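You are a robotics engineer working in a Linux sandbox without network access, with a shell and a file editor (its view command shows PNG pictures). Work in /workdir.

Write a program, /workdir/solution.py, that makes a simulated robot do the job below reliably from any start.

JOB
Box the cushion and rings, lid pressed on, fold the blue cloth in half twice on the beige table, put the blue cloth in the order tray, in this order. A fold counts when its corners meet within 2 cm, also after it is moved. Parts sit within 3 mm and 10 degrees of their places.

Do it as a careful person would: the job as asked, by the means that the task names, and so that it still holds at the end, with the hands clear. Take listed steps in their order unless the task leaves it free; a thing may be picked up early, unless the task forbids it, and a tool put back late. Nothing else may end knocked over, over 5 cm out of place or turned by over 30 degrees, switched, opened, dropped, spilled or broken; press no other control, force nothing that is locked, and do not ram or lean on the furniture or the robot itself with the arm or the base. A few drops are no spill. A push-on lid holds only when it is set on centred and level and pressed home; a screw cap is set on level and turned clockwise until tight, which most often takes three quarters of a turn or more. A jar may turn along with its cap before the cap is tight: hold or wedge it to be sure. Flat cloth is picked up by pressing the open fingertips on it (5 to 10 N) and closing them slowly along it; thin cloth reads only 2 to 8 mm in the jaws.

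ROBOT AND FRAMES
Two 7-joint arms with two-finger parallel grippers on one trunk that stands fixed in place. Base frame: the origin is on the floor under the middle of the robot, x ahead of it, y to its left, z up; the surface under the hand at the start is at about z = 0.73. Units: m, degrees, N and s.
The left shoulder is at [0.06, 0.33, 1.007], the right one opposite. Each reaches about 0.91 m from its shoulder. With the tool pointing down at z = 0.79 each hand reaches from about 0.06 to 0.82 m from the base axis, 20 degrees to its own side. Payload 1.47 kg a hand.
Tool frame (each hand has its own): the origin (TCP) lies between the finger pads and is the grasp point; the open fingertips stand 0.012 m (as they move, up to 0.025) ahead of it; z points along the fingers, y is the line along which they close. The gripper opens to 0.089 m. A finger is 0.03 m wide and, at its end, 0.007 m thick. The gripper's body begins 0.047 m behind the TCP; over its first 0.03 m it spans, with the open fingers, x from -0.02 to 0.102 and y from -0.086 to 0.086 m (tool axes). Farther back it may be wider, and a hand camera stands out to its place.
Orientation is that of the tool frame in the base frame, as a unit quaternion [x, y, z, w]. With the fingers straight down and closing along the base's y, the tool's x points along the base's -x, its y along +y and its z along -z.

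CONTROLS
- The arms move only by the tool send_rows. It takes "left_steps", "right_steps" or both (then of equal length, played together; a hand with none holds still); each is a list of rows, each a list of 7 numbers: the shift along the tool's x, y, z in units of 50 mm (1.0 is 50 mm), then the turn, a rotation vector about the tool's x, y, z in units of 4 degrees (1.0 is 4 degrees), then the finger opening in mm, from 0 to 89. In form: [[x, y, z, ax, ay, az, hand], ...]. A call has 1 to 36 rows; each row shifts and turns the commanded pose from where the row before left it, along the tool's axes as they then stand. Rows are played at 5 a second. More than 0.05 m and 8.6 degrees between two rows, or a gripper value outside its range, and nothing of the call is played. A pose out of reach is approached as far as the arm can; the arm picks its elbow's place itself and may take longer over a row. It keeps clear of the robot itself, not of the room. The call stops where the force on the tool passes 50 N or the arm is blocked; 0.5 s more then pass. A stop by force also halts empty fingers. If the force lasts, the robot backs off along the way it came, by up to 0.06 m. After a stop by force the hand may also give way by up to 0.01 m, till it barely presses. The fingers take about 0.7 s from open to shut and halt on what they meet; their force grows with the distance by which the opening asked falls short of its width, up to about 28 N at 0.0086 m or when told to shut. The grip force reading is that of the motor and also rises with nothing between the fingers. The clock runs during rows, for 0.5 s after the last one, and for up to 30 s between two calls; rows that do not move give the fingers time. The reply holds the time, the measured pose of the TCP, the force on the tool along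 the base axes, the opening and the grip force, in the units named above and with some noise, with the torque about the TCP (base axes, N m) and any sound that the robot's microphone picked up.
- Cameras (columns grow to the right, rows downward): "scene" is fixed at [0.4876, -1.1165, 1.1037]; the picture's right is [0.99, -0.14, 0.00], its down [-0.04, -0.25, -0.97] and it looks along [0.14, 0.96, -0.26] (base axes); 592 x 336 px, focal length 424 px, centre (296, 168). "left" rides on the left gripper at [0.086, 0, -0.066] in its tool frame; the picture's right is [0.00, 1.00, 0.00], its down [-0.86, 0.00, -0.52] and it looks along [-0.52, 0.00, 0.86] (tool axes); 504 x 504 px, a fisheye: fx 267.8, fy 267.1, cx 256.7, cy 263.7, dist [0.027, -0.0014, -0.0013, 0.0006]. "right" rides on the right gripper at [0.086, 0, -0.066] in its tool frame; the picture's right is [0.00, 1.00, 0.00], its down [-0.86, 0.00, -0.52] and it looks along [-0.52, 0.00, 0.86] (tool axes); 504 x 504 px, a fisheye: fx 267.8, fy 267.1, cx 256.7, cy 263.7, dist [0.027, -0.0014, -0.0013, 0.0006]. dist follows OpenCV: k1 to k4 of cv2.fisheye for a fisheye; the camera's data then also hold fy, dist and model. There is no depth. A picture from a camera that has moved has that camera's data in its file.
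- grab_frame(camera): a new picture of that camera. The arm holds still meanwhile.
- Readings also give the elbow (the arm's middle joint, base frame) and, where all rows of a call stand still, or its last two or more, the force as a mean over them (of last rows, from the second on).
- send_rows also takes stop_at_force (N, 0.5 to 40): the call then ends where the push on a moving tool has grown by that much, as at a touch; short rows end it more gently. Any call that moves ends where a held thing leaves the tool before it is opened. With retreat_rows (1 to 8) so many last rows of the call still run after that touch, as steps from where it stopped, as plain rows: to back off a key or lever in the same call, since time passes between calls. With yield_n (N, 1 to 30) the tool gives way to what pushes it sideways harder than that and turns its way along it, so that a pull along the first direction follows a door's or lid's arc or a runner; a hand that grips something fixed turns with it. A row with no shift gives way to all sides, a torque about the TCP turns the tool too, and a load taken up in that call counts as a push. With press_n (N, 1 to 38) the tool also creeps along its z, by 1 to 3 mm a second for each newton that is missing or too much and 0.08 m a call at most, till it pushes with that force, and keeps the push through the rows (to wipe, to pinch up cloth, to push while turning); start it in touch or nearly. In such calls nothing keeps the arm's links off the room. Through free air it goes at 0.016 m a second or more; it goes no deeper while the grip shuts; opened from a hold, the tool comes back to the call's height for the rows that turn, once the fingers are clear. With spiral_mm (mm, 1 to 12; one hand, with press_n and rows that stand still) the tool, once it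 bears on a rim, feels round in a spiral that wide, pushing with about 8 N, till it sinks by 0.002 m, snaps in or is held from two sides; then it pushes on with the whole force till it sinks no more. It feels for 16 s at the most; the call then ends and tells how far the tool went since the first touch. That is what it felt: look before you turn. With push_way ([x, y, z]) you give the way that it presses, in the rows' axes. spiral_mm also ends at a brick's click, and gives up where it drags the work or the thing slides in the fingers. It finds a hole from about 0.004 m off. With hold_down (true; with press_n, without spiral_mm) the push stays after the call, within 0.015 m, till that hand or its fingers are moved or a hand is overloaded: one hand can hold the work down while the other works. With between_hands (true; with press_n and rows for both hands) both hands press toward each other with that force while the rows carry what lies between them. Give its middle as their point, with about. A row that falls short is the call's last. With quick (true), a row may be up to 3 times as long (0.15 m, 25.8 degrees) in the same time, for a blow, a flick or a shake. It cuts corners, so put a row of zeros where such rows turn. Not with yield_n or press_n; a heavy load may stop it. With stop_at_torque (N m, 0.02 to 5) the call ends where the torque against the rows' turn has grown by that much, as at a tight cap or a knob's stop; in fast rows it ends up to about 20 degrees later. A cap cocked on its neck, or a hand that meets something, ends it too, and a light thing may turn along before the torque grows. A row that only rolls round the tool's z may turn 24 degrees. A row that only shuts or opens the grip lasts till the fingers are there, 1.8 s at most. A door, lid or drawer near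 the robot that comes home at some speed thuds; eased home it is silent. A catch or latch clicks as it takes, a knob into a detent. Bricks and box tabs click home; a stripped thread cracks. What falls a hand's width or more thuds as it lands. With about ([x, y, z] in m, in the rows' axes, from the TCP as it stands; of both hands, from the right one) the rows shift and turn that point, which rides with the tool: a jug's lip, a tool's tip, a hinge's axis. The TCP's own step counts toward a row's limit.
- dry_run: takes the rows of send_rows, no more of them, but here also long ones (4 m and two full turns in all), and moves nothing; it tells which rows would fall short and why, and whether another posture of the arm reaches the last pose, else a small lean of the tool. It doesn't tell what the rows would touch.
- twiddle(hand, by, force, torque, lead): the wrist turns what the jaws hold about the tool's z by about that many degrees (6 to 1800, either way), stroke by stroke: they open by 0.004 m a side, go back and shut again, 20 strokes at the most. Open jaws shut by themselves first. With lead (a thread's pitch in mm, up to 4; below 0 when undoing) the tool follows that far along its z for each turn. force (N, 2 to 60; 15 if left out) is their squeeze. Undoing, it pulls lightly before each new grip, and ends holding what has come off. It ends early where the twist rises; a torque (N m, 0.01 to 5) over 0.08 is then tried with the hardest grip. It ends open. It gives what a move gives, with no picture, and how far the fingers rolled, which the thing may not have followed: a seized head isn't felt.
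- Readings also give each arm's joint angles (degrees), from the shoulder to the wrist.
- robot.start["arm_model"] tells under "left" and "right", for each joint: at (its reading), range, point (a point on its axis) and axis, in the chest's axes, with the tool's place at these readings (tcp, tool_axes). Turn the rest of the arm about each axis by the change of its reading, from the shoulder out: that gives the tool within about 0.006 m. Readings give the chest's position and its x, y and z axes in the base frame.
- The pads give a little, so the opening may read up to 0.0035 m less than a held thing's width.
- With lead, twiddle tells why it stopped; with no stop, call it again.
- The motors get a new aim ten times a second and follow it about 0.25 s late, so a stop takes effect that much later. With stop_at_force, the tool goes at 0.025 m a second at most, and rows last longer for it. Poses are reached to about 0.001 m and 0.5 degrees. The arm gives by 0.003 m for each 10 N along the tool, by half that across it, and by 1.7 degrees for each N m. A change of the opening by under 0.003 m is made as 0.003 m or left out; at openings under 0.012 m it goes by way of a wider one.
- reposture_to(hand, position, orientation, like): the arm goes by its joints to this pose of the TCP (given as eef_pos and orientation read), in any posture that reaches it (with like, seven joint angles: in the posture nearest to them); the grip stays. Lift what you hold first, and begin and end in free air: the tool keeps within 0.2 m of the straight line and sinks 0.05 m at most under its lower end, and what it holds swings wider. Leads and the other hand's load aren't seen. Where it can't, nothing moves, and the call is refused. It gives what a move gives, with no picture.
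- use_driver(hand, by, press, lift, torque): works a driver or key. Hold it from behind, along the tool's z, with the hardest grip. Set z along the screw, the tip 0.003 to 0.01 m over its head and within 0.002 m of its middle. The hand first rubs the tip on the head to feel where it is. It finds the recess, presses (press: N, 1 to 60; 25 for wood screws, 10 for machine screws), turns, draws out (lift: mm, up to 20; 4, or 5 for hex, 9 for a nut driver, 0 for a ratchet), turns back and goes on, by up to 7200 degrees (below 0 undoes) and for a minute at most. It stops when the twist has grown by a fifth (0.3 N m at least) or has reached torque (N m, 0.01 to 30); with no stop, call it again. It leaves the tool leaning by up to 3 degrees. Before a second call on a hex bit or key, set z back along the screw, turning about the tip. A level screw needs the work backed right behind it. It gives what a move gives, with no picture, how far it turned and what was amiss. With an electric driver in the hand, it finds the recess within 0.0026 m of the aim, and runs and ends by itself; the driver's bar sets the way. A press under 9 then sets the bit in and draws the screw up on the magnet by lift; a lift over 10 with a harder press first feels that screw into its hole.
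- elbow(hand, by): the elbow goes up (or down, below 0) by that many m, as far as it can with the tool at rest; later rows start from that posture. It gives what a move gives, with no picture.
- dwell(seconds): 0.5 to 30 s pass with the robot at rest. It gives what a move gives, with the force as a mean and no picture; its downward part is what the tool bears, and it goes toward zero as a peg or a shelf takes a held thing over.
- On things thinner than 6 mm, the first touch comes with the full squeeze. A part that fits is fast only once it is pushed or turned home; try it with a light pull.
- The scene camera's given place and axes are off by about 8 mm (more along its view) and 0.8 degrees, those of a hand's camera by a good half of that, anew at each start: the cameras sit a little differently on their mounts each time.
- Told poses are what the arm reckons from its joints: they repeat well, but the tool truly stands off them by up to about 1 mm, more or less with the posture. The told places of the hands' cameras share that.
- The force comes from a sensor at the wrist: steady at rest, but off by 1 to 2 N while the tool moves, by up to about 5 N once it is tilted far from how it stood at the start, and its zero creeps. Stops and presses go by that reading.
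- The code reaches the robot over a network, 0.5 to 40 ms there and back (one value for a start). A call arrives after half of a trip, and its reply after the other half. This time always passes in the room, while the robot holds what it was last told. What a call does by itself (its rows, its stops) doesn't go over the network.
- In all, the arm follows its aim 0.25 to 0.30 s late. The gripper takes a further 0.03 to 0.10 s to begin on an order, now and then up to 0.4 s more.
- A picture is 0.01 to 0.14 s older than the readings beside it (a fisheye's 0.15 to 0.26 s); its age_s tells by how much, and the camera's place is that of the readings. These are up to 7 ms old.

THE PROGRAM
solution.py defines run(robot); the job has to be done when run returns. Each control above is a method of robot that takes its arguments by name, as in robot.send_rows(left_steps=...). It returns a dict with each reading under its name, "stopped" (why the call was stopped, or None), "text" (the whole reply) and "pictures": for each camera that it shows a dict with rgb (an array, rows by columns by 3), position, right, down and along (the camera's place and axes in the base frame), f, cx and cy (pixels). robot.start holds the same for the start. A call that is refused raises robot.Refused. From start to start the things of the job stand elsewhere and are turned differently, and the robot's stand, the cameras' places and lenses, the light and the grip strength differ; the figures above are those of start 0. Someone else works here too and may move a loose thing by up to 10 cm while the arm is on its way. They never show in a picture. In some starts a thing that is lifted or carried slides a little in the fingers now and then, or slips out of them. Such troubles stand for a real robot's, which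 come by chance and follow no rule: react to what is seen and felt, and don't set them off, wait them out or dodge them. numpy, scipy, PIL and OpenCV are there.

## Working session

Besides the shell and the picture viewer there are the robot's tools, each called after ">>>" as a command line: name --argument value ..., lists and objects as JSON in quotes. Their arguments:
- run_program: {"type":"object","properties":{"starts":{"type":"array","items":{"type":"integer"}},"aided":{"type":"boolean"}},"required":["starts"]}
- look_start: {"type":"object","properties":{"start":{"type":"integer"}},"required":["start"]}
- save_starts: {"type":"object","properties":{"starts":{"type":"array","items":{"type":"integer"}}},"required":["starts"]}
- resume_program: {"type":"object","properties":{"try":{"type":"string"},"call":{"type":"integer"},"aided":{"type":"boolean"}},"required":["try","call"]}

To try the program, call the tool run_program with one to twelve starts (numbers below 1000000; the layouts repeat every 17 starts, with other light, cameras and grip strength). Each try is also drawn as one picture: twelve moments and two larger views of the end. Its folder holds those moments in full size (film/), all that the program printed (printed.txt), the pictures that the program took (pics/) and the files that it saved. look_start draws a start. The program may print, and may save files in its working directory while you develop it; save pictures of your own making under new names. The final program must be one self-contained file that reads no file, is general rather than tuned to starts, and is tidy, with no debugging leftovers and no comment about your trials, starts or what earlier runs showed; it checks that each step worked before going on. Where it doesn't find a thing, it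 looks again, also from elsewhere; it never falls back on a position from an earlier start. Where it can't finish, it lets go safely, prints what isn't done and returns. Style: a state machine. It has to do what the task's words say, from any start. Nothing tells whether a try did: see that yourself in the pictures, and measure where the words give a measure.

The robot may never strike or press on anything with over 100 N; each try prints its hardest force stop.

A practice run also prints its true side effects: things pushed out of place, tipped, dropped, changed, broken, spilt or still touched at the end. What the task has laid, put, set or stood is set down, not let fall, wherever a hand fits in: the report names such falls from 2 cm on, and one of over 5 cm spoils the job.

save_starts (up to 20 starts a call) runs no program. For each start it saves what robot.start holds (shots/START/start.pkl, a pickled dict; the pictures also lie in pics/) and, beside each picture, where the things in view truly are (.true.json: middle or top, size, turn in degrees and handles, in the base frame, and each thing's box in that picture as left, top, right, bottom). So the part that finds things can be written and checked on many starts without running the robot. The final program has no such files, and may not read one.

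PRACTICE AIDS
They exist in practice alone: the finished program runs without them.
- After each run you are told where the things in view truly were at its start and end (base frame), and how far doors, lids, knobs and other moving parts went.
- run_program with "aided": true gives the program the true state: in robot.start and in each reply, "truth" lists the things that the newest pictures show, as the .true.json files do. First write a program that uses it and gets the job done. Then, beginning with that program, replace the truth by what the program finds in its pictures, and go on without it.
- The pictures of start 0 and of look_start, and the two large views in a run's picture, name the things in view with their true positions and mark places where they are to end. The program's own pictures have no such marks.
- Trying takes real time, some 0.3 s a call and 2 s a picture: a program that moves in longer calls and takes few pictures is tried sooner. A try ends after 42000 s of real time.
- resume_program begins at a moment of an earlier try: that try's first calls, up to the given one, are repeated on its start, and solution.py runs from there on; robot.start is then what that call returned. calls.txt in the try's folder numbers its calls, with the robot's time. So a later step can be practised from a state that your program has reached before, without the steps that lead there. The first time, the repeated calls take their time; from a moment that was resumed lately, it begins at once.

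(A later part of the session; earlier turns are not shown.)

```bash
cd /workdir && cat dev/motion.py dev/camera.py
```

```text
import cv2
import numpy as np
from scipy import ndimage
from scipy.optimize import least_squares
from scipy.spatial.transform import Rotation

# --------------------------------------------------------------------------
# Geometry
# --------------------------------------------------------------------------

UP = np.array([0.0, 0.0, 1.0])
TABLE_Z = 0.73
SHOULDER_Z = 1.007
SHOULDER = {"left": np.array([0.06, 0.33]), "right": np.array([0.06, -0.33])}


def rotation(vector):
    return Rotation.from_rotvec(vector).as_matrix()


def rotvec(matrix):
    return Rotation.from_matrix(matrix).as_rotvec()


def turn_z(degrees):
    return rotation(np.radians(degrees) * UP)


def unit(vector):
    vector = np.asarray(vector, float)
    return vector / (np.linalg.norm(vector) + 1e-12)


def heading(vector):
    return float(np.degrees(np.arctan2(vector[1], vector[0])))


def direction(degrees):
    return np.array([np.cos(np.radians(degrees)), np.sin(np.radians(degrees))])


def nearest_angle(angle, to, period=360.0):
    return angle + period * np.round((to - angle) / period)


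def at(xy, z):
    return np.array([xy[0], xy[1], z], float)


def tip_reach(opening):
    """How far the fingertips stand ahead of the TCP at this opening (m)."""
    return float(np.interp(opening, [0.0, 0.02, 0.04, 0.055, 0.07, 0.089],
                           [0.0250, 0.0250, 0.0238, 0.0217, 0.0184, 0.012]))


class Pose:
    """A tool pose: the TCP, the wrist's unwrapped yaw and a lean off the vertical.

    At yaw 180 the camera is on the side away from the robot and the wrist is
    in the middle of its range. The lean is a rotation vector in the base frame.
    """

    FLIP = np.diag([-1.0, 1.0, -1.0])

    def __init__(self, p, yaw, lean=(0.0, 0.0, 0.0)):
        self.p = np.array(p, float)
        self.yaw = float(yaw)
        self.lean = np.array(lean, float)

    @property
    def R(self):
        return rotation(self.lean) @ turn_z(self.yaw) @ self.FLIP

    @classmethod
    def of(cls, p, R, yaw_near):
        axis = np.cross(-UP, R[:, 2])
        lean = unit(axis) * np.arctan2(np.linalg.norm(axis), -R[2, 2])
        level = rotation(-lean) @ R @ cls.FLIP
        return cls(p, nearest_angle(heading(level[:, 0]), yaw_near), lean)

    def shifted(self, by):
        return Pose(self.p + by, self.yaw, self.lean)

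    def at_height(self, z):
        return Pose(at(self.p, z), self.yaw, self.lean)

    def toward(self, other, share):
        return Pose(self.p + share * (other.p - self.p),
                    self.yaw + share * (other.yaw - self.yaw),
                    self.lean + share * (other.lean - self.lean))


def mid_yaw(hand, xy):
    """The yaw at which this hand's wrist is in the middle of its range."""
    return 180.0 + heading(np.asarray(xy)[:2] - SHOULDER[hand])


def in_reach(hand, pose, farthest=0.635):
    """Whether the wrist would be neither too near the shoulder nor too far from it."""
    along = pose.R[:, 2]
    wrist = pose.p - 0.247 * along - at(SHOULDER[hand], SHOULDER_Z)
    wrist -= 0.076 * unit(wrist - (wrist @ along) * along)
    return 0.108 < np.linalg.norm(wrist) < farthest


# --------------------------------------------------------------------------
# Motion
# --------------------------------------------------------------------------

class Trouble(Exception):
    """A step did not work; the state machine decides what comes next."""


class Rig:
    """The two arms, driven by poses in the base frame."""

    def __init__(self, robot):
        self.robot = robot
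        self.reading = robot.start
        self.short = False
        self.sounds = ""
        self.jaw = {hand: 0.0 if self.squeeze(hand) > 3 else min(89.0, 1000 * self.width(hand)) for hand in SHOULDER}

    def pose(self, hand):
        p = self.reading[hand + "_eef_pos"]
        R = Rotation.from_quat(self.reading[hand + "_orientation"]).as_matrix()
        roll = self.reading[hand + "_joint angles"][6]
        return Pose.of(p, R, mid_yaw(hand, p) + (roll if hand == "left" else -roll))

    def width(self, hand):
        return self.reading[hand + "_grip_width"]

    def squeeze(self, hand):
        return self.reading[hand + "_grasp_force"]

    def force(self, hand):
        return np.array(self.reading.get(hand + "_mean force", self.reading[hand + "_contact_force"]))

    @property
    def stopped(self):
        return bool(self.reading["stopped"])

    def send(self, rows, **options):
        steps = {hand + "_steps": [[float(v) for v in row] for row in rows[hand]] for hand in rows}
        self.reading = self.robot.send_rows(**steps, **options)
        self.short = any("out of reach" in key for key in self.reading)
        self.sounds += str(self.reading.get("heard", ""))
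        for hand in rows:
            self.jaw[hand] = rows[hand][-1][6]
        return not (self.stopped or self.short)

    def sample(self, paths, step, turn):
        """Cuts the hands' paths into poses that lie a row apart."""
        now = {hand: self.pose(hand) for hand in paths}
        poses = {hand: [] for hand in paths}
        for goals in zip(*paths.values()):
            goals = dict(zip(paths, goals))
            count = 1
            for hand, goal in goals.items():
                angle = np.hypot(goal.yaw - now[hand].yaw,
                                 np.degrees(np.linalg.norm(goal.lean - now[hand].lean)))
                count = max(count, np.linalg.norm(goal.p - now[hand].p) / step, angle / turn)
            count = int(np.ceil(count))
            for hand, goal in goals.items():
                poses[hand] += [now[hand].toward(goal, (i + 1) / count) for i in range(count)]
            now = goals
        return poses

    def rows(self, hand, poses, jaw=None):
        jaw = self.jaw[hand] if jaw is None else jaw
        rows, last = [], self.pose(hand)
        for pose in poses:
            R = last.R
            rows.append([*(R.T @ (pose.p - last.p) / 0.05),
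                         *(np.degrees(rotvec(R.T @ pose.R)) / 4), jaw])
            last = pose
        return rows

    def follow(self, paths, jaw=None, step=0.045, turn=8.0, rest=0, **options):
        """Plays a list of poses for each hand; False if it was stopped or fell short."""
        poses = self.sample(paths, step, turn)
        for hand in poses:
            poses[hand] += poses[hand][-1:] * rest
        for first in range(0, len(next(iter(poses.values()))), 36):
            rows = {hand: self.rows(hand, poses[hand][first:first + 36], jaw) for hand in poses}
            if not self.send(rows, **options):
                return False
        return True

    def move(self, hand, *poses, **options):
        return self.follow({hand: list(poses)}, **options)

    def unwind(self, hand):
        """Brings an arm whose elbow has swung aside back upright; the hand has to be high up."""
        joints, now = self.reading[hand + "_joint angles"], self.pose(hand)
        if abs(joints[2]) < 50:
            return
        aim = heading(now.p[:2] - SHOULDER[hand]) * (1 if hand == "right" else -1)
        roll = (now.yaw - mid_yaw(hand, now.p)) * (1 if hand == "left" else -1)
        try:
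            self.reading = self.robot.reposture_to(
                hand=hand, position=now.p.tolist(), orientation=Rotation.from_matrix(now.R).as_quat().tolist(),
                like=[aim, 0.0, 0.0, joints[3], 0.0, joints[5], float(np.clip(roll, -170, 170))])
        except self.robot.Refused:
            pass

    def lift_elbow(self, hand):
        """Brings the elbow back over the line from shoulder to hand if it has swung aside."""
        elbow = np.array(self.reading[hand + "_elbow"])[:2] - SHOULDER[hand]
        if abs(elbow @ direction(heading(self.pose(hand).p[:2] - SHOULDER[hand]) + 90)) > 0.08:
            self.reading = self.robot.elbow(hand=hand, by=0.3)

    def set_jaws(self, hands, opening, rows=1, **options):
        """Takes the jaws of these hands to an opening (mm) in so many rows."""
        return self.send({hand: [[0, 0, 0, 0, 0, 0, value] for value in
                                 np.linspace(self.jaw[hand], opening, rows + 1)[1:]]
                          for hand in hands}, **options)

    def press(self, hands, force, rows, **options):
        """Pushes along the tools with this force for so many rows."""
        return self.send({hand: [[0, 0, 0, 0, 0, 0, self.jaw[hand]]] * rows for hand in hands},
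                         press_n=force, **options)

    def shut(self, hand, opening=0.0):
        """Shuts the jaws towards an opening (mm), again if they stall with a weak grip."""
        for _ in range(3):
            self.set_jaws([hand], opening)
            if self.squeeze(hand) > 14 or 1000 * self.width(hand) < opening + 1:
                return
            self.set_jaws([hand], min(89.0, 1000 * self.width(hand) + 4))

    def picture(self, camera):
        self.frame = self.robot.grab_frame(camera=camera)
        return self.frame["pictures"][camera]


# --------------------------------------------------------------------------
# Cameras and colours
# --------------------------------------------------------------------------

class View:
    """A picture from a hand camera, with the camera's mounting error taken out.

    The error is a shift (m) and a rotation vector, both in the camera's axes.
    Colours are taken against the table's: level is the log of the brightness,
    green that of green over red, and blue that of blue over green.
    """

    def __init__(self, picture, mount, table, colour=None):
        self.table = table
        self.rgb = np.ascontiguousarray(picture["rgb"])
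        self.told_p = np.array(picture["position"], float)
        u, _, vt = np.linalg.svd(np.stack([picture[k] for k in ("right", "down", "along")], 1))
        self.told_R = u @ vt
        self.focal = np.array([picture["f"], picture.get("fy", picture["f"])], float)
        self.centre = np.array([picture["cx"], picture["cy"]], float)
        self.dist = np.array(picture["dist"], float)
        self.remount(mount)
        self.white = self.table_colour()
        if colour is not None:
            self.white = colour * self.white[1] / colour[1]
        self.colour = self.rgb.astype(np.float32) / self.white
        logs = np.log(cv2.GaussianBlur(self.colour, (0, 0), 0.8) + 0.025)
        self.level = logs[..., 1]
        self.green = logs[..., 1] - logs[..., 0]
        self.blue = logs[..., 2] - logs[..., 1]

    def table_colour(self):
        """The bare table's colour: that of the brighter part of what lies under the camera."""
        pixels = Grid(self.p, 0.2, 0.004).warp(self, self.rgb, TABLE_Z).reshape(-1, 3).astype(np.float32)
        return np.median(pixels[pixels.sum(1) >= np.percentile(pixels.sum(1), 70)], axis=0) + 1

    def remount(self, mount):
        self.p = self.told_p + self.told_R @ mount[:3]
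        self.R = self.told_R @ rotation(mount[3:])

    def bend(self, angle):
        k, square = self.dist, angle * angle
        return angle * (1 + square * (k[0] + square * (k[1] + square * (k[2] + square * k[3]))))

    def project(self, points):
        local = (np.asarray(points) - self.p) @ self.R
        radius = np.hypot(local[..., 0], local[..., 1]) + 1e-12
        scale = self.bend(np.arctan2(radius, local[..., 2])) / radius
        return self.centre + self.focal * local[..., :2] * scale[..., None]

    def rays(self, pixels):
        flat = (np.asarray(pixels, float) - self.centre) / self.focal
        radius = np.linalg.norm(flat, axis=-1) + 1e-12
        angle = radius.copy()
        for _ in range(6):
            angle += radius - self.bend(angle)
        local = np.concatenate([flat * (np.sin(angle) / radius)[..., None], np.cos(angle)[..., None]], -1)
        return local @ self.R.T

    def on_plane(self, pixels, z):
        rays = self.rays(pixels)
        return self.p + rays * ((z - self.p[2]) / np.minimum(rays[..., 2], -1e-3))[..., None]

    def sample(self, image, pixels):
        pixels = np.asarray(pixels, np.float32)
        return cv2.remap(image, pixels[..., 0], pixels[..., 1], cv2.INTER_LINEAR)


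class Grid:
    """A square raster on a level plane: rows run along x, columns along y."""

    def __init__(self, centre, half, cell):
        self.cell = cell
        self.size = int(round(2 * half / cell))
        self.origin = np.asarray(centre, float)[:2] - half

    def points(self, z):
        steps = np.arange(self.size) * self.cell
        return np.stack(np.broadcast_arrays(self.origin[0] + steps[:, None], self.origin[1] + steps[None, :], z), -1)

    def to_xy(self, pixels):
        return self.origin + np.asarray(pixels, float)[..., ::-1] * self.cell

    def to_pixels(self, xy):
        return ((np.asarray(xy, float)[..., :2] - self.origin) / self.cell)[..., ::-1]

    def warp(self, view, image, z):
        return view.sample(image, view.project(self.points(z)))

    def shown(self, view, z):
        return self.warp(view, np.ones_like(view.level), z) > 0.99


def flatten(eye, points, z):
    """Where points appear on a level plane, seen from the eye."""
    return eye[:2] + (points[..., :2] - eye[:2]) * ((z - eye[2]) / (points[..., 2] - eye[2]))[..., None]


def blobs(mask):
    labels, count = ndimage.label(mask)
    return [labels == k + 1 for k in range(count)]


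def largest(mask):
    labels, count = ndimage.label(mask)
    return labels == 1 + np.argmax(np.bincount(labels.ravel())[1:]) if count else mask


def bare_table(view, grid):
    """Where the view shows a top of the table's or the board's colour."""
    level, green, blue = (grid.warp(view, image, TABLE_Z) for image in (view.level, view.green, view.blue))
    like = (np.abs(green) < 0.09) & (np.abs(blue - 0.02) < 0.14) & (level > -1.2) & grid.shown(view, TABLE_Z)
    return largest(ndimage.binary_opening(like, iterations=max(1, int(0.005 / grid.cell))))


class Table:
    """The table's colour, and its near and right edges as far as views from high up have shown them."""

    def __init__(self):
        self.colour = None
        self.corner = np.full(2, np.inf)

    def extend(self, view):
        if self.colour is None:
            self.colour = view.white
        grid = Grid(view.p, 0.36, 0.002)
        level, green, blue = (grid.warp(view, image, TABLE_Z) for image in (view.level, view.green, view.blue))
        plain = (np.abs(green) < 0.06) & (np.abs(blue) < 0.08) & (level > -0.6)
        plain = largest(ndimage.binary_opening(plain & grid.shown(view, TABLE_Z), iterations=3))
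        if not plain.any():
            return
        for axis in (0, 1):
            count = plain.sum(1 - axis)
            begins = ndimage.median_filter(count, 9) > 0.3 * count.max()
            self.corner[axis] = min(self.corner[axis], grid.origin[axis] + grid.cell * np.argmax(begins))

    def depth(self, xy):
        """How far points lie inside these edges."""
        return (np.asarray(xy)[..., :2] - self.corner).min(-1)


def on_table(view, grid, z):
    """Where the grid has the table for its background."""
    return view.table.depth(flatten(view.p, grid.points(z), TABLE_Z)) > 0.008
```

```bash
cd /workdir && cat dev/folding.py
```

```text
# --------------------------------------------------------------------------
# Spreading, folding and delivering the cloth
# --------------------------------------------------------------------------

def leaning(hand, tips, yaw, way, most, farthest):
    """The pose with the shut fingertips at a point, leaning one way only as far as the reach needs."""
    for degrees in range(0, most + 1, 2):
        pose = tilted(tips, yaw, way, degrees)
        if in_reach(hand, pose, farthest):
            return pose
    return None


def tilted(tips, yaw, way, degrees):
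    """The pose with the shut fingertips at a point and the fingers slanting towards a heading."""
    pose = Pose(tips, yaw, np.radians(degrees) * np.cross(-UP, at(direction(way), 0)))
    return pose.shifted(-tip_reach(0) * pose.R[:, 2])


def reaching(hand, tips, yaw):
    outward = heading(np.asarray(tips)[:2] - SHOULDER[hand])
    pose = leaning(hand, tips, yaw, outward, 70, 0.615)
    if pose is None:
        raise Trouble(f"the {hand} hand cannot reach its place")
    return pose


def pinching(hand, tips, yaw):
    """Like reaching, but with both fingertips at one height wherever that can be done."""
    outward = heading(np.asarray(tips)[:2] - SHOULDER[hand])
    return leaning(hand, tips, yaw, nearest_angle(yaw, outward, 180), 20, 0.63) or reaching(hand, tips, yaw)


class Grip:
    """A place where a hand pinches up a pleat, and the heading of that pleat into the cloth."""

    def __init__(self, xy, inward):
        self.xy, self.inward = np.asarray(xy, float), float(inward)

    @classmethod
    def near(cls, point, inward, inset):
        return cls(point + inset * inward, heading(inward))


class Folding:
    """Both hands' work on the cloth."""

    CLEAR_Z = TABLE_Z + 0.11
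    ASIDE = Pose((0.42, 0.37, 1.03), 180)
    PINCH_N = 11
    LEADS = (0.008, 0.002)
    STROKE = True

    def __init__(self, cell):
        self.cell, self.rig = cell, cell.rig
        self.held = {}
        self.opening = 40
        self.lane = None
        self.outline = None
        self.avoid = None
        self.openings = 0
        self.folds = 0

    # ---- looking ----

    def tips(self, hand):
        pose = self.rig.pose(hand)
        return pose.p + tip_reach(0) * pose.R[:, 2]

    def go(self, paths, **options):
        for hand in paths:
            self.rig.lift_elbow(hand)
        if not self.rig.follow(paths, **options):
            raise Trouble(self.rig.reading["stopped"] or "a hand cannot reach its place")

    def withdraw(self, goals, **options):
        """Takes empty hands up and over to these poses."""
        for hand in goals:
            self.cell.rise(hand)
        for _ in range(2):
            for hand in goals:
                self.rig.lift_elbow(hand)
            arrived = self.rig.follow({hand: [goal] for hand, goal in goals.items()}, **options)
            for hand in goals:
                if self.rig.pose(hand).p[2] > 0.95:
                    self.rig.unwind(hand)
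            if arrived:
                return
        raise Trouble("a hand cannot reach its place")

    def find_tray(self):
        """Finds the tray with the left hand's camera; gives the view that shows it."""
        places = [self.cell.tray.middle] if self.cell.tray else []
        for x, y in places + [(0.45, 0.36), (0.53, 0.40), (0.38, 0.28), (0.55, 0.22)]:
            self.withdraw({"left": reaching("left", (x - 0.02, y - 0.02, 1.01), 180), "right": Cell.PARK["right"]},
                          jaw=60, rest=2)
            view = self.cell.look("left")
            tray = spot_tray(view, Grid(view.p, 0.36, 0.0015))
            if tray:
                self.cell.tray = tray
                return view
        raise Trouble("the tray was not found")

    def observe(self):
        """The cloth's outline, from over the lane, or from over the tray if it lies there."""
        over = self.lane + (0.16, 0)
        for shift in ((0, 0), (0.12, 0), (0, -0.18), (-0.05, 0.1)):
            goals = {"right": reaching("right", at(over + (-0.02, -0.08) + shift, 1.0), 180)}
            self.withdraw(goals if self.held else {**goals, "left": self.ASIDE}, rest=2)
            outline = Outline(self.cell.look(), over)
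            if not self.held and (not outline.found or self.cell.tray.distance(outline.centre) < 0):
                outline = Outline(self.find_tray(), self.cell.tray.middle)
            if outline.found:
                return outline
        raise Trouble("the cloth was not found")

    # ---- handling ----

    def wrist_yaw(self, hand, grip, turn):
        """Of the two yaws that fit a grip, the one that leaves the wrist more room for a turn."""
        middle = mid_yaw(hand, grip.xy)
        yaws = [nearest_angle(grip.inward + side, middle) for side in (0, 180)]
        return min(yaws, key=lambda yaw: max(abs(yaw - middle), abs(yaw + turn - middle)))

    def stroke(self, jaws, drifts, force):
        """Takes the jaws through these openings with the fingertips pressed down, while the hands drift."""
        steps = np.abs(np.diff([self.rig.jaw[next(iter(drifts))], *jaws]))
        self.rig.send({hand: [[*(self.rig.pose(hand).R.T @ at(drift, 0) * step / steps.sum() / 0.05), 0, 0, 0, jaw]
                              for step, jaw in zip(steps, jaws)] for hand, drift in drifts.items()}, press_n=force)

    def pinch(self, grips, turns, opening=40, thickness=0.0015, drifts=None):
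        """Presses the open fingertips evenly on the cloth and draws them together."""
        rig, self.opening = self.rig, opening
        yaws = {hand: self.wrist_yaw(hand, grip, turns[hand]) for hand, grip in grips.items()}
        down = {hand: pinching(hand, at(grips[hand].xy, TABLE_Z + 0.002), yaws[hand]) for hand in grips}
        self.go({hand: [reaching(hand, at(grips[hand].xy, self.CLEAR_Z), yaws[hand]), down[hand].shifted(0.045 * UP)]
                 for hand in grips}, jaw=opening)
        rig.follow({hand: [down[hand]] for hand in grips}, step=0.012, stop_at_force=6)
        rig.press(grips, self.PINCH_N, 3)
        rig.press(grips, self.PINCH_N, 5, yield_n=1)
        jaws = [*np.linspace(opening, 13, round((opening - 13) / 4.5) + 1)[1:], 0, 0]
        self.stroke(jaws, drifts or dict.fromkeys(grips, (0, 0)), self.PINCH_N)
        for hand in grips:
            if rig.squeeze(hand) < 14:
                rig.shut(hand)
        if min(rig.width(hand) for hand in grips) < thickness:
            rig.send({hand: [[0, 0, 0, 0, 0, 0, jaw] for jaw in np.linspace(13, opening + 3, 7)] for hand in grips},
                     press_n=self.PINCH_N)
            raise Trouble("the pinch has missed the cloth, or a layer of it")
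        self.held.update({hand: yaws[hand] - grip.inward for hand, grip in grips.items()})
        self.go({hand: [rig.pose(hand).shifted(0.025 * UP)] for hand in grips}, step=0.012, rest=1)
        self.check_holds()

    def check_holds(self):
        if not all(self.rig.width(hand) > 0.0015 for hand in self.held):
            raise Trouble("the cloth is not between the fingers")

    def let_go(self, hands):
        """Lowers the pleats to the table and strokes them open."""
        rig = self.rig
        for hand in hands:
            rig.move(hand, rig.pose(hand).shifted((TABLE_Z - 0.004 - self.tips(hand)[2]) * UP),
                     step=0.005, stop_at_force=2.5)
            rig.move(hand, rig.pose(hand).shifted(0.002 * UP))
        if self.STROKE:
            rig.set_jaws(hands, 13)
            rig.set_jaws(hands, self.opening, 5, press_n=5)
        else:
            rig.set_jaws(hands, self.opening, 2)
        for hand in hands:
            del self.held[hand]
        rig.follow({hand: [rig.pose(hand).at_height(Cell.TRAVEL_Z)] for hand in hands}, step=0.025)

    def yaws_for(self, inwards):
        """The yaws at which the held pleats point these ways, as far as the wrists turn."""
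        yaws = {}
        for hand, inward in inwards.items():
            now, middle = self.rig.pose(hand).yaw, mid_yaw(hand, self.lane + (0.2, 0))
            yaws[hand] = np.clip(nearest_angle(inward + self.held[hand], now), middle - 150, middle + 150)
        return yaws

    def stance(self, middle, z, span, across, yaws):
        """Both hands' poses at the ends of a level line, or the one hand's at its middle."""
        side = {"left": 0.5, "right": -0.5}
        return {hand: reaching(hand, at(middle + side[hand] * span * direction(across), z), yaw)
                for hand, yaw in yaws.items()}

    def play(self, stances, **options):
        self.go({hand: [stance[hand] for stance in stances] for hand in stances[0]}, **options)

    def hang(self, middle, length, yaws):
        """Lifts the cloth clear of the table and takes it to a place; gives the hands' span."""
        tips = [self.tips(hand)[:2] for hand in sorted(yaws)]
        start, line = np.mean(tips, axis=0), tips[0] - tips[-1]
        span, across = np.linalg.norm(line), nearest_angle(heading(line), 90)
        now = {hand: self.rig.pose(hand).yaw for hand in yaws}
        self.play([self.stance(start + share * (middle - start),
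                               TABLE_Z + np.interp(share, [0, 0.5], [0.4 * length, length + 0.045]),
                               span, across + share * (90 - across),
                               {hand: now[hand] + share * (yaws[hand] - now[hand]) for hand in yaws})
                   for share in np.linspace(0, 1, 7)], step=0.035, rest=3)
        self.check_holds()
        return span

    def stretch(self, middle, span, yaws):
        """Draws the hands apart till the cloth between them is taut; gives their span."""
        z = self.tips("left")[2]

        def tension():
            return (self.rig.force("right") - self.rig.force("left"))[1] / 2

        for _ in range(12):
            before, span = tension(), span + 0.01
            self.play([self.stance(middle, z, span, 90, yaws)], rest=3)
            if tension() > before + 0.4:
                break
        return span - 0.005

    def lay(self, end, way, length, inwards, rim=0.0):
        """Hangs the cloth up and trails it down, over a rim if need be, the hands moving one way to an end."""
        yaws, way, run = self.yaws_for(inwards), direction(way), length + 0.09
        span = self.hang(end - run * way, length + rim, yaws)
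        if len(yaws) == 2:
            span = self.stretch(end - run * way, span, yaws)
        track = ((run, length + 0.015 + rim), (run - 0.07, length - 0.025 + rim / 2),
                 (0.025, 0.018 + rim / 4), (0, 0.014 + rim / 4))
        self.play([self.stance(end - to_go * way, TABLE_Z + height, span, 90, yaws) for to_go, height in track],
                  step=0.028)
        self.check_holds()

    def faces_out(self, grips):
        """Whether the cloth, held by these corners, has to be trailed away from the robot."""
        left = grips["left"].xy if "left" in grips else self.tips("left")[:2]
        return bool(direction(grips["right"].inward - 90) @ (left - grips["right"].xy) > 0)

    def lay_doubled(self, end, way, inwards, slant, rim=0.0):
        """Trails down a cloth that hangs by its crease, and lets the crease slip off slanting fingers."""
        rig, yaws, back = self.rig, self.yaws_for(inwards), direction(way + 180)
        span = self.hang(end + 0.22 * back, 0.135 + rim, yaws)
        if len(yaws) == 2:
            span = self.stretch(end + 0.22 * back, span, yaws)
        side = {"left": 0.5 * span * direction(90), "right": -0.5 * span * direction(90)}
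        track = ((0.22, 0.145 + rim, 0.2), (0.15, 0.105 + rim / 2, 0.5), (0.025, 0.018 + rim / 4, 1), (0, 0.012 + rim / 6, 1))
        self.go({hand: [tilted(at(end + to_go * back + side[hand], TABLE_Z + height), yaw, way + 180, share * slant)
                        for to_go, height, share in track] for hand, yaw in yaws.items()}, step=0.028, rest=1)
        self.check_holds()
        rig.set_jaws(yaws, 16)
        self.held.clear()
        self.go({hand: [rig.pose(hand).shifted(-0.045 * rig.pose(hand).R[:, 2])] for hand in yaws}, step=0.012)

    def spread(self, grips):
        """Hangs the cloth by two neighbouring corners and trails it out flat."""
        outward = self.faces_out(grips)
        inwards = {"left": -135, "right": 135} if outward else {"left": -45, "right": 45}
        self.pinch(grips, {hand: nearest_angle(inwards[hand] - grip.inward, 0) for hand, grip in grips.items()})
        self.lay(self.lane + (0.35 if outward else 0.02, 0), 0 if outward else 180, 0.275, inwards)
        self.let_go(["left", "right"])

    def free_hands(self):
        """Lays down whatever the hands still hold."""
        if self.held:
            self.let_go(list(self.held))

    # ---- states ----

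    def find_lane(self):
        """Finds the near end of the free lane between the tray and the board."""
        cell = self.cell
        self.find_tray()
        left, right = cell.tray.corners[:, 1].min(), cell.board.corners[:, 1].max()
        self.lane = np.array([max(cell.table.corner[0] + 0.08, 0.33), min((left + right) / 2, left - 0.18)])
        return "size up"

    def size_up(self):
        """Checks what the last step made of the cloth, and chooses the next."""
        self.outline = self.observe()
        quad = Quad(self.outline)
        if self.folds == 2 and quad.measures(0.157, 0.157, 0.02):
            return "deliver"
        if self.folds == 1 and quad.measures(0.155, 0.31, 0.025):
            return "second fold"
        if self.folds:
            self.folds, self.avoid = 0, quad.corners[3]
        if quad.measures(0.305, 0.305, 0.025):
            return "first fold"
        return "turn out" if self.outline.cover > 0.62 and self.outline.hems() else "draw out"

    def draw_out(self):
        """Hangs the cloth by a corner and trails it out along its diagonal."""
        outline, tips = self.outline, self.outline.rim[::3]
        if self.avoid is None:
            order = np.argsort(np.linalg.norm(tips - SHOULDER["left"], axis=1))
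        else:
            order = np.argsort(-np.linalg.norm(tips - self.avoid, axis=1))
        grips = (Grip.near(tip, outline.inward(tip), 0.027) for tip in tips[order])
        grip = next((grip for grip in grips if abs(self.cell.tray.distance(grip.xy)) > 0.035), None)
        if grip is None:
            raise Trouble("the tray's rim is in the fingers' way")
        self.avoid, self.openings = None, 0
        self.withdraw({"right": Cell.PARK["right"]})
        self.pinch({"left": grip}, {"left": nearest_angle(-40, grip.inward) - grip.inward})
        self.lay(self.lane + (0.01, 0.13), 140, 0.385, {"left": -40})
        return "open"

    def open_out(self):
        """With one corner in the left hand, takes a neighbouring corner, or brings one to light."""
        if not self.held:
            return "size up"
        outline, held = self.observe(), self.tips("left")[:2]
        self.check_holds()
        neighbours = [corner for corner in outline.corners
                      if corner.clean and 0.245 < np.linalg.norm(corner.p - held) < 0.31
                      and max(leg.way @ unit(held - corner.p) for leg in corner.legs) > 0.95]
        if neighbours:
            corner = max(neighbours, key=lambda corner: min(leg.length for leg in corner.legs))
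            self.spread({"right": Grip.near(corner.p, corner.inward, 0.028)})
            return "size up"
        self.openings += 1
        if self.openings > 2:
            self.avoid = held
            self.let_go(["left"])
            return "size up"
        tail = outline.farthest(held)
        ring = outline.rim[np.abs(np.linalg.norm(outline.rim - tail, axis=1) - 0.095) < 0.002]
        point = ring[np.argmax(np.linalg.norm(ring - held, axis=1))]
        grip = Grip.near(point, outline.inward(point, 0.03), 0.02)
        turn = nearest_angle(90 - heading(held - grip.xy), 0)
        self.pinch({"right": grip}, {"right": turn})
        self.lay(self.lane + (0.02, -0.03), 180, 0.24, {"left": -75, "right": grip.inward + turn})
        self.let_go(["right"])
        return "open"

    def free_right_hand(self):
        """After a miss of the right hand alone, the left one keeps its corner."""
        if self.rig.width("left") > 0.0015 and self.tips("left")[2] < TABLE_Z + 0.03 and self.openings <= 3:
            self.openings += 0.5
            if "right" in self.held:
                self.let_go(["right"])
        else:
            self.free_hands()

    def turn_out(self):
        """Spreads the cloth anew by the two corners of a side that lies straight."""
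        def awkward(grips):
            """Grows with the hands' lean, with a cloth laid away from the robot, and with crossed arms."""
            leans = [np.linalg.norm(pinching(hand, at(grip.xy, TABLE_Z), grip.inward).lean) for hand, grip in grips.items()]
            return sum(leans) + 0.15 * self.faces_out(grips) + 5 * max(0, grips["right"].xy[1] - grips["left"].xy[1])

        choices = [{hand: Grip.near(corner.p, corner.inward, 0.028) for hand, corner in zip(hands, hem)}
                   for hem in self.outline.hems() for hands in (("right", "left"), ("left", "right"))]
        self.spread(min(choices, key=awkward))
        return "size up"

    def first_fold(self):
        """Lifts the cloth by the line between the middles of its sides, and trails it out doubled."""
        right, far, left, near = Quad(self.outline).middles
        lead, across = self.LEADS[0] * unit(far - near), unit(left - right)
        self.pinch({"right": Grip.near(right + lead, across, 0.022), "left": Grip.near(left + lead, -across, 0.022)},
                   {"right": 0, "left": 0}, 56, 0.002)
        self.lay_doubled(self.lane + (0.14, 0), 180, {"left": -90, "right": 90}, 38)
        self.folds = 1
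        return "size up"

    def second_fold(self):
        """Lifts the strip by the line midway between its ends, and trails it out doubled."""
        right, far, left, near = Quad(self.outline).middles
        self.withdraw({"right": Cell.PARK["right"]})
        grip = Grip((near + far) / 2 + self.LEADS[1] * unit(right - left), heading(far - near))
        self.pinch({"left": grip}, {"left": 0}, 56, 0.003)
        self.lay_doubled(self.lane + (0.15, 0.05), 90, {"left": 0}, 38)
        self.folds = 2
        return "size up"

    def scoop(self, crease, along):
        """Holds a thick cloth down with one finger while the other sweeps its crease up against it."""
        rig, inward, self.opening = self.rig, along - 90, 38
        grip = Grip(crease + 0.014 * direction(inward), along)
        yaw = self.wrist_yaw("left", grip, 0)
        down = tilted(at(grip.xy, TABLE_Z), yaw, inward, 6)
        self.go({"left": [reaching("left", at(grip.xy, self.CLEAR_Z), yaw), down.shifted(0.04 * UP)]}, jaw=self.opening)
        rig.move("left", down, step=0.012, stop_at_force=4)
        rig.press(["left"], 6, 3)
        jaws, side = np.linspace(self.opening, 13, 7), np.sign(down.R[:2, 1] @ direction(inward))
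        rows = [[0, side * (wide - narrow) / 100, 0, 0, 0, 0, narrow] for wide, narrow in zip(jaws, jaws[1:])]
        rig.send({"left": rows + [[0, side * 0.09, 0, 0, 0, 0, 0], [0] * 7]}, press_n=6)
        if rig.squeeze("left") < 14:
            rig.shut("left")
        self.held["left"] = yaw - along
        if rig.width("left") < 0.003:
            raise Trouble("the fingers have not caught all layers")
        self.go({"left": [rig.pose("left").shifted(0.02 * UP)]}, step=0.01, rest=1)

    def deliver(self):
        """Lifts the folded cloth by its last crease, and trails it into the tray."""
        quad = Quad(self.outline)
        self.find_tray()
        self.scoop(quad.middles[2], heading(quad.corners[2] - quad.corners[3]))
        way = nearest_angle(self.cell.tray.yaw, 90, 90)
        self.lay_doubled(self.cell.tray.middle + 0.055 * direction(way), way, {"left": way - 90}, 25, rim=0.028)
        return "inspect"

    def inspect(self):
        self.outline = Outline(self.find_tray(), self.cell.tray.middle)
        if not self.outline.found or self.cell.tray.distance(self.outline.rim).max() > -0.002 \
                or not Quad(self.outline).measures(0.157, 0.157, 0.02):
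            raise Trouble("the cloth does not lie folded in the tray")
        return "done"
```

```bash
cd /workdir && cat dev/outline.py dev/cell.py dev/job.py
```

```text
# --------------------------------------------------------------------------
# The cloth's outline
# --------------------------------------------------------------------------

CLOTH_SIDE = 0.30


def cloth_pixels(view):
    return ((view.blue > 0.21) & (view.green > 0.06) & (view.blue > 0.6 * view.green)).astype(np.float32)


class Leg:
    """The straight stretch of an outline that begins at a vertex."""

    def __init__(self, rim):
        away = np.maximum.accumulate(np.linalg.norm(rim - rim[0], axis=1))
        self.length = 0.05
        for _ in range(4):
            points = rim[(away > 0.008) & (away < max(self.length - 0.008, 0.025))]
            self.origin = points.mean(0)
            self.way = np.linalg.svd(points - self.origin, full_matrices=False)[2][0]
            self.way *= np.sign(self.way @ (self.origin - rim[0]))
            off = np.abs((rim - self.origin) @ [-self.way[1], self.way[0]])
            self.length = away[np.argmax((off > 0.006) & (away > 0.015))]


class Corner:
    """A vertex of the outline, with the straight legs on both its sides."""

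    def __init__(self, rim, index):
        rim = np.roll(rim, -index, 0)
        self.p = rim[0]
        self.legs = first, second = Leg(rim), Leg(np.roll(rim[::-1], 1, 0))
        self.inward = unit(first.way + second.way)
        self.angle = (heading(second.way) - heading(first.way)) % 360
        self.sharp = False
        if 55 < self.angle < 125:
            share = np.linalg.solve(np.stack([first.way, -second.way], 1), second.origin - first.origin)[0]
            meet = first.origin + share * first.way
            away = np.linalg.norm(rim - meet, axis=1)
            self.sharp = away.min() < np.interp(min(first.length, second.length), [0.06, 0.14], [0.009, 0.02])
            if self.sharp:
                self.p = meet if away.min() < 0.009 else rim[np.argmin(away)]

    @property
    def clean(self):
        """Whether it looks like one of the cloth's own corners, lying flat."""
        return self.sharp and abs(self.angle - 90) < 13 and min(leg.length for leg in self.legs) > 0.05


class Outline:
    """The cloth as seen from above. Its rim and its corners run anticlockwise."""

    def __init__(self, view, around):
        grid, z = Grid(around, 0.4, 0.001), TABLE_Z + 0.002
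        mask = (grid.warp(view, cloth_pixels(view), z) > 0.5) & (view.table.depth(grid.points(z)) > -0.015)
        mask = ndimage.binary_fill_holes(largest(ndimage.binary_opening(mask, iterations=2)))
        self.cover = mask.sum() * grid.cell ** 2 / CLOTH_SIDE ** 2
        self.found = self.cover > 0.06
        if not self.found:
            return
        contour = max(cv2.findContours(mask.astype(np.uint8), cv2.RETR_EXTERNAL, cv2.CHAIN_APPROX_NONE)[0], key=len)
        self.rim = grid.to_xy(contour[:, 0])
        self.inside = grid.to_xy(np.argwhere(mask)[::3, ::-1])
        self.centre = self.inside.mean(0)
        vertices = grid.to_xy(cv2.approxPolyDP(contour, 0.004 / grid.cell, True)[:, 0])
        corners = [Corner(self.rim, np.argmin(np.linalg.norm(self.rim - p, axis=1))) for p in vertices]
        self.corners = [corner for corner in corners if corner.angle < 150]

    def inward(self, point, radius=0.045):
        near = self.inside[np.linalg.norm(self.inside - point, axis=1) < radius]
        return unit((near.mean(0) if len(near) else self.centre) - point)

    def farthest(self, point):
        return self.rim[np.argmax(np.linalg.norm(self.rim - point, axis=1))]

    def hems(self):
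        """Pairs of clean corners with a straight side of the cloth's length between them."""
        clean = [corner for corner in self.corners if corner.clean]
        return [(a, b) for a in clean for b in clean
                if abs(np.linalg.norm(b.p - a.p) - CLOTH_SIDE) < 0.035 and a.legs[0].way @ unit(b.p - a.p) > 0.98
                and b.legs[1].way @ unit(a.p - b.p) > 0.98]


class Quad:
    """Four straight sides fitted to an outline, anticlockwise from the near right corner.

    Its flaw is the greatest distance between it and the outline.
    """

    def __init__(self, outline):
        rim = outline.rim
        yaw = nearest_angle(long_side(rim)[3], 0, 90)
        marks = [np.argmax(rim @ direction(yaw + turn)) for turn in (225, 315, 45, 135)]
        normals, offsets = [], []
        for k in range(4):
            side = np.roll(rim, -marks[k], 0)[:max(8, (marks[(k + 1) % 4] - marks[k]) % len(rim))]
            side = side[len(side) // 12:len(side) - len(side) // 12]
            normals.append(np.linalg.svd(side - side.mean(0), full_matrices=False)[2][1])
            offsets.append(normals[-1] @ side.mean(0))
        self.corners = np.array([np.linalg.lstsq([normals[k - 1], normals[k]], [offsets[k - 1], offsets[k]],
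                                                 rcond=None)[0] for k in range(4)])
        ends = np.roll(self.corners, -1, 0)
        self.middles, self.sides = (self.corners + ends) / 2, np.linalg.norm(ends - self.corners, axis=1)
        apart = np.linalg.norm(np.linspace(self.corners, ends, 120).reshape(-1, 1, 2) - rim[::2], axis=2)
        self.flaw = max(apart.min(0).max(), apart.min(1).max())

    def measures(self, length, width, within):
        """Whether it is a rectangle of this size, length along x and width along y."""
        return self.flaw < 0.015 and np.abs(self.sides - (length, width, length, width)).max() < within


# --------------------------------------------------------------------------
# The work cell: the arms, the right hand's camera and what stands fixed
# --------------------------------------------------------------------------

class Cell:
    TRAVEL_Z = TABLE_Z + 0.105
    PARK = {"left": Pose((0.40, 0.34, 1.03), 180), "right": Pose((0.42, -0.33, 1.03), 180)}

    def __init__(self, robot):
        self.rig = Rig(robot)
        self.mount = np.zeros(6)
        self.table = Table()
        self.board = None
        self.tray = None

    def look(self, hand="right"):
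        """A view from a hand's camera. Only the right one is calibrated."""
        if hand == "right":
            return View(self.rig.picture(hand), self.mount, self.table, self.table.colour)
        return View(self.rig.picture(hand), np.zeros(6), self.table)

    def rise(self, hand):
        """Lifts an empty hand straight up to a safe height."""
        for _ in range(3):
            now = self.rig.pose(hand)
            if now.p[2] > self.TRAVEL_Z - 0.003 or self.rig.move(hand, now.at_height(self.TRAVEL_Z), step=0.02):
                return

    def travel(self, hand, goal, jaw=None):
        """Goes up to a safe height, across, and down to the goal."""
        now = self.rig.pose(hand)
        path = [now.at_height(self.TRAVEL_Z)] if now.p[2] < self.TRAVEL_Z - 0.003 else []
        path += [goal.at_height(self.TRAVEL_Z)] if goal.p[2] < self.TRAVEL_Z else []
        if not self.rig.move(hand, *path, goal, jaw=jaw, rest=2):
            raise Trouble(self.rig.reading["stopped"] or f"the {hand} hand cannot reach its place")

    def look_from(self, pose):
        self.travel("right", pose)
        return self.look()


# --------------------------------------------------------------------------
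# The state machine
# --------------------------------------------------------------------------

class State:
    """A step, how often it may be begun, and what frees the hands and follows when it fails."""

    def __init__(self, step, tries, recover, after_trouble=None):
        self.step, self.tries, self.recover, self.after_trouble = step, tries, recover, after_trouble


class Job:
    def __init__(self, robot):
        self.robot, self.cell = robot, Cell(robot)
        self.boxing, self.folding = boxing, folding = Boxing(self.cell), Folding(self.cell)
        self.states = {
            "survey": State(boxing.survey, 3, boxing.free_hand),
            "set box": State(boxing.set_box, 8, boxing.free_hand),
            "calibrate": State(boxing.calibrate, 4, boxing.free_hand),
            "cushion": State(boxing.put_cushion, 8, boxing.free_hand),
            "ring": State(boxing.put_ring, 18, boxing.free_hand),
            "lid": State(boxing.put_lid, 8, boxing.free_hand),
            "press": State(boxing.press_lid, 6, boxing.free_hand),
            "lane": State(folding.find_lane, 3, folding.free_hands),
            "size up": State(folding.size_up, 50, folding.free_hands),
            "draw out": State(folding.draw_out, 12, folding.free_hands, "size up"),
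            "open": State(folding.open_out, 48, folding.free_right_hand),
            "turn out": State(folding.turn_out, 14, folding.free_hands, "size up"),
            "first fold": State(folding.first_fold, 8, folding.free_hands, "size up"),
            "second fold": State(folding.second_fold, 8, folding.free_hands, "size up"),
            "deliver": State(folding.deliver, 8, folding.free_hands, "size up"),
            "inspect": State(folding.inspect, 8, folding.free_hands, "size up"),
        }

    def attempt(self, step):
        """Runs a step; gives what it returns, or None if it failed."""
        try:
            return step()
        except (Trouble, self.robot.Refused) as trouble:
            print(f"  trouble: {trouble}")
            return None

    def run(self, name="survey"):
        while name != "done" and self.states[name].tries:
            state = self.states[name]
            state.tries -= 1
            print(name)
            following = self.attempt(state.step)
            if following is None:
                self.attempt(state.recover)
            name = following or state.after_trouble or name
        self.attempt(self.folding.free_hands)
        self.attempt(lambda: self.folding.withdraw(Cell.PARK))
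        print("done" if name == "done" else f"not done: the step '{name}' and all that follows it")


def run(robot):
    Job(robot).run()
```

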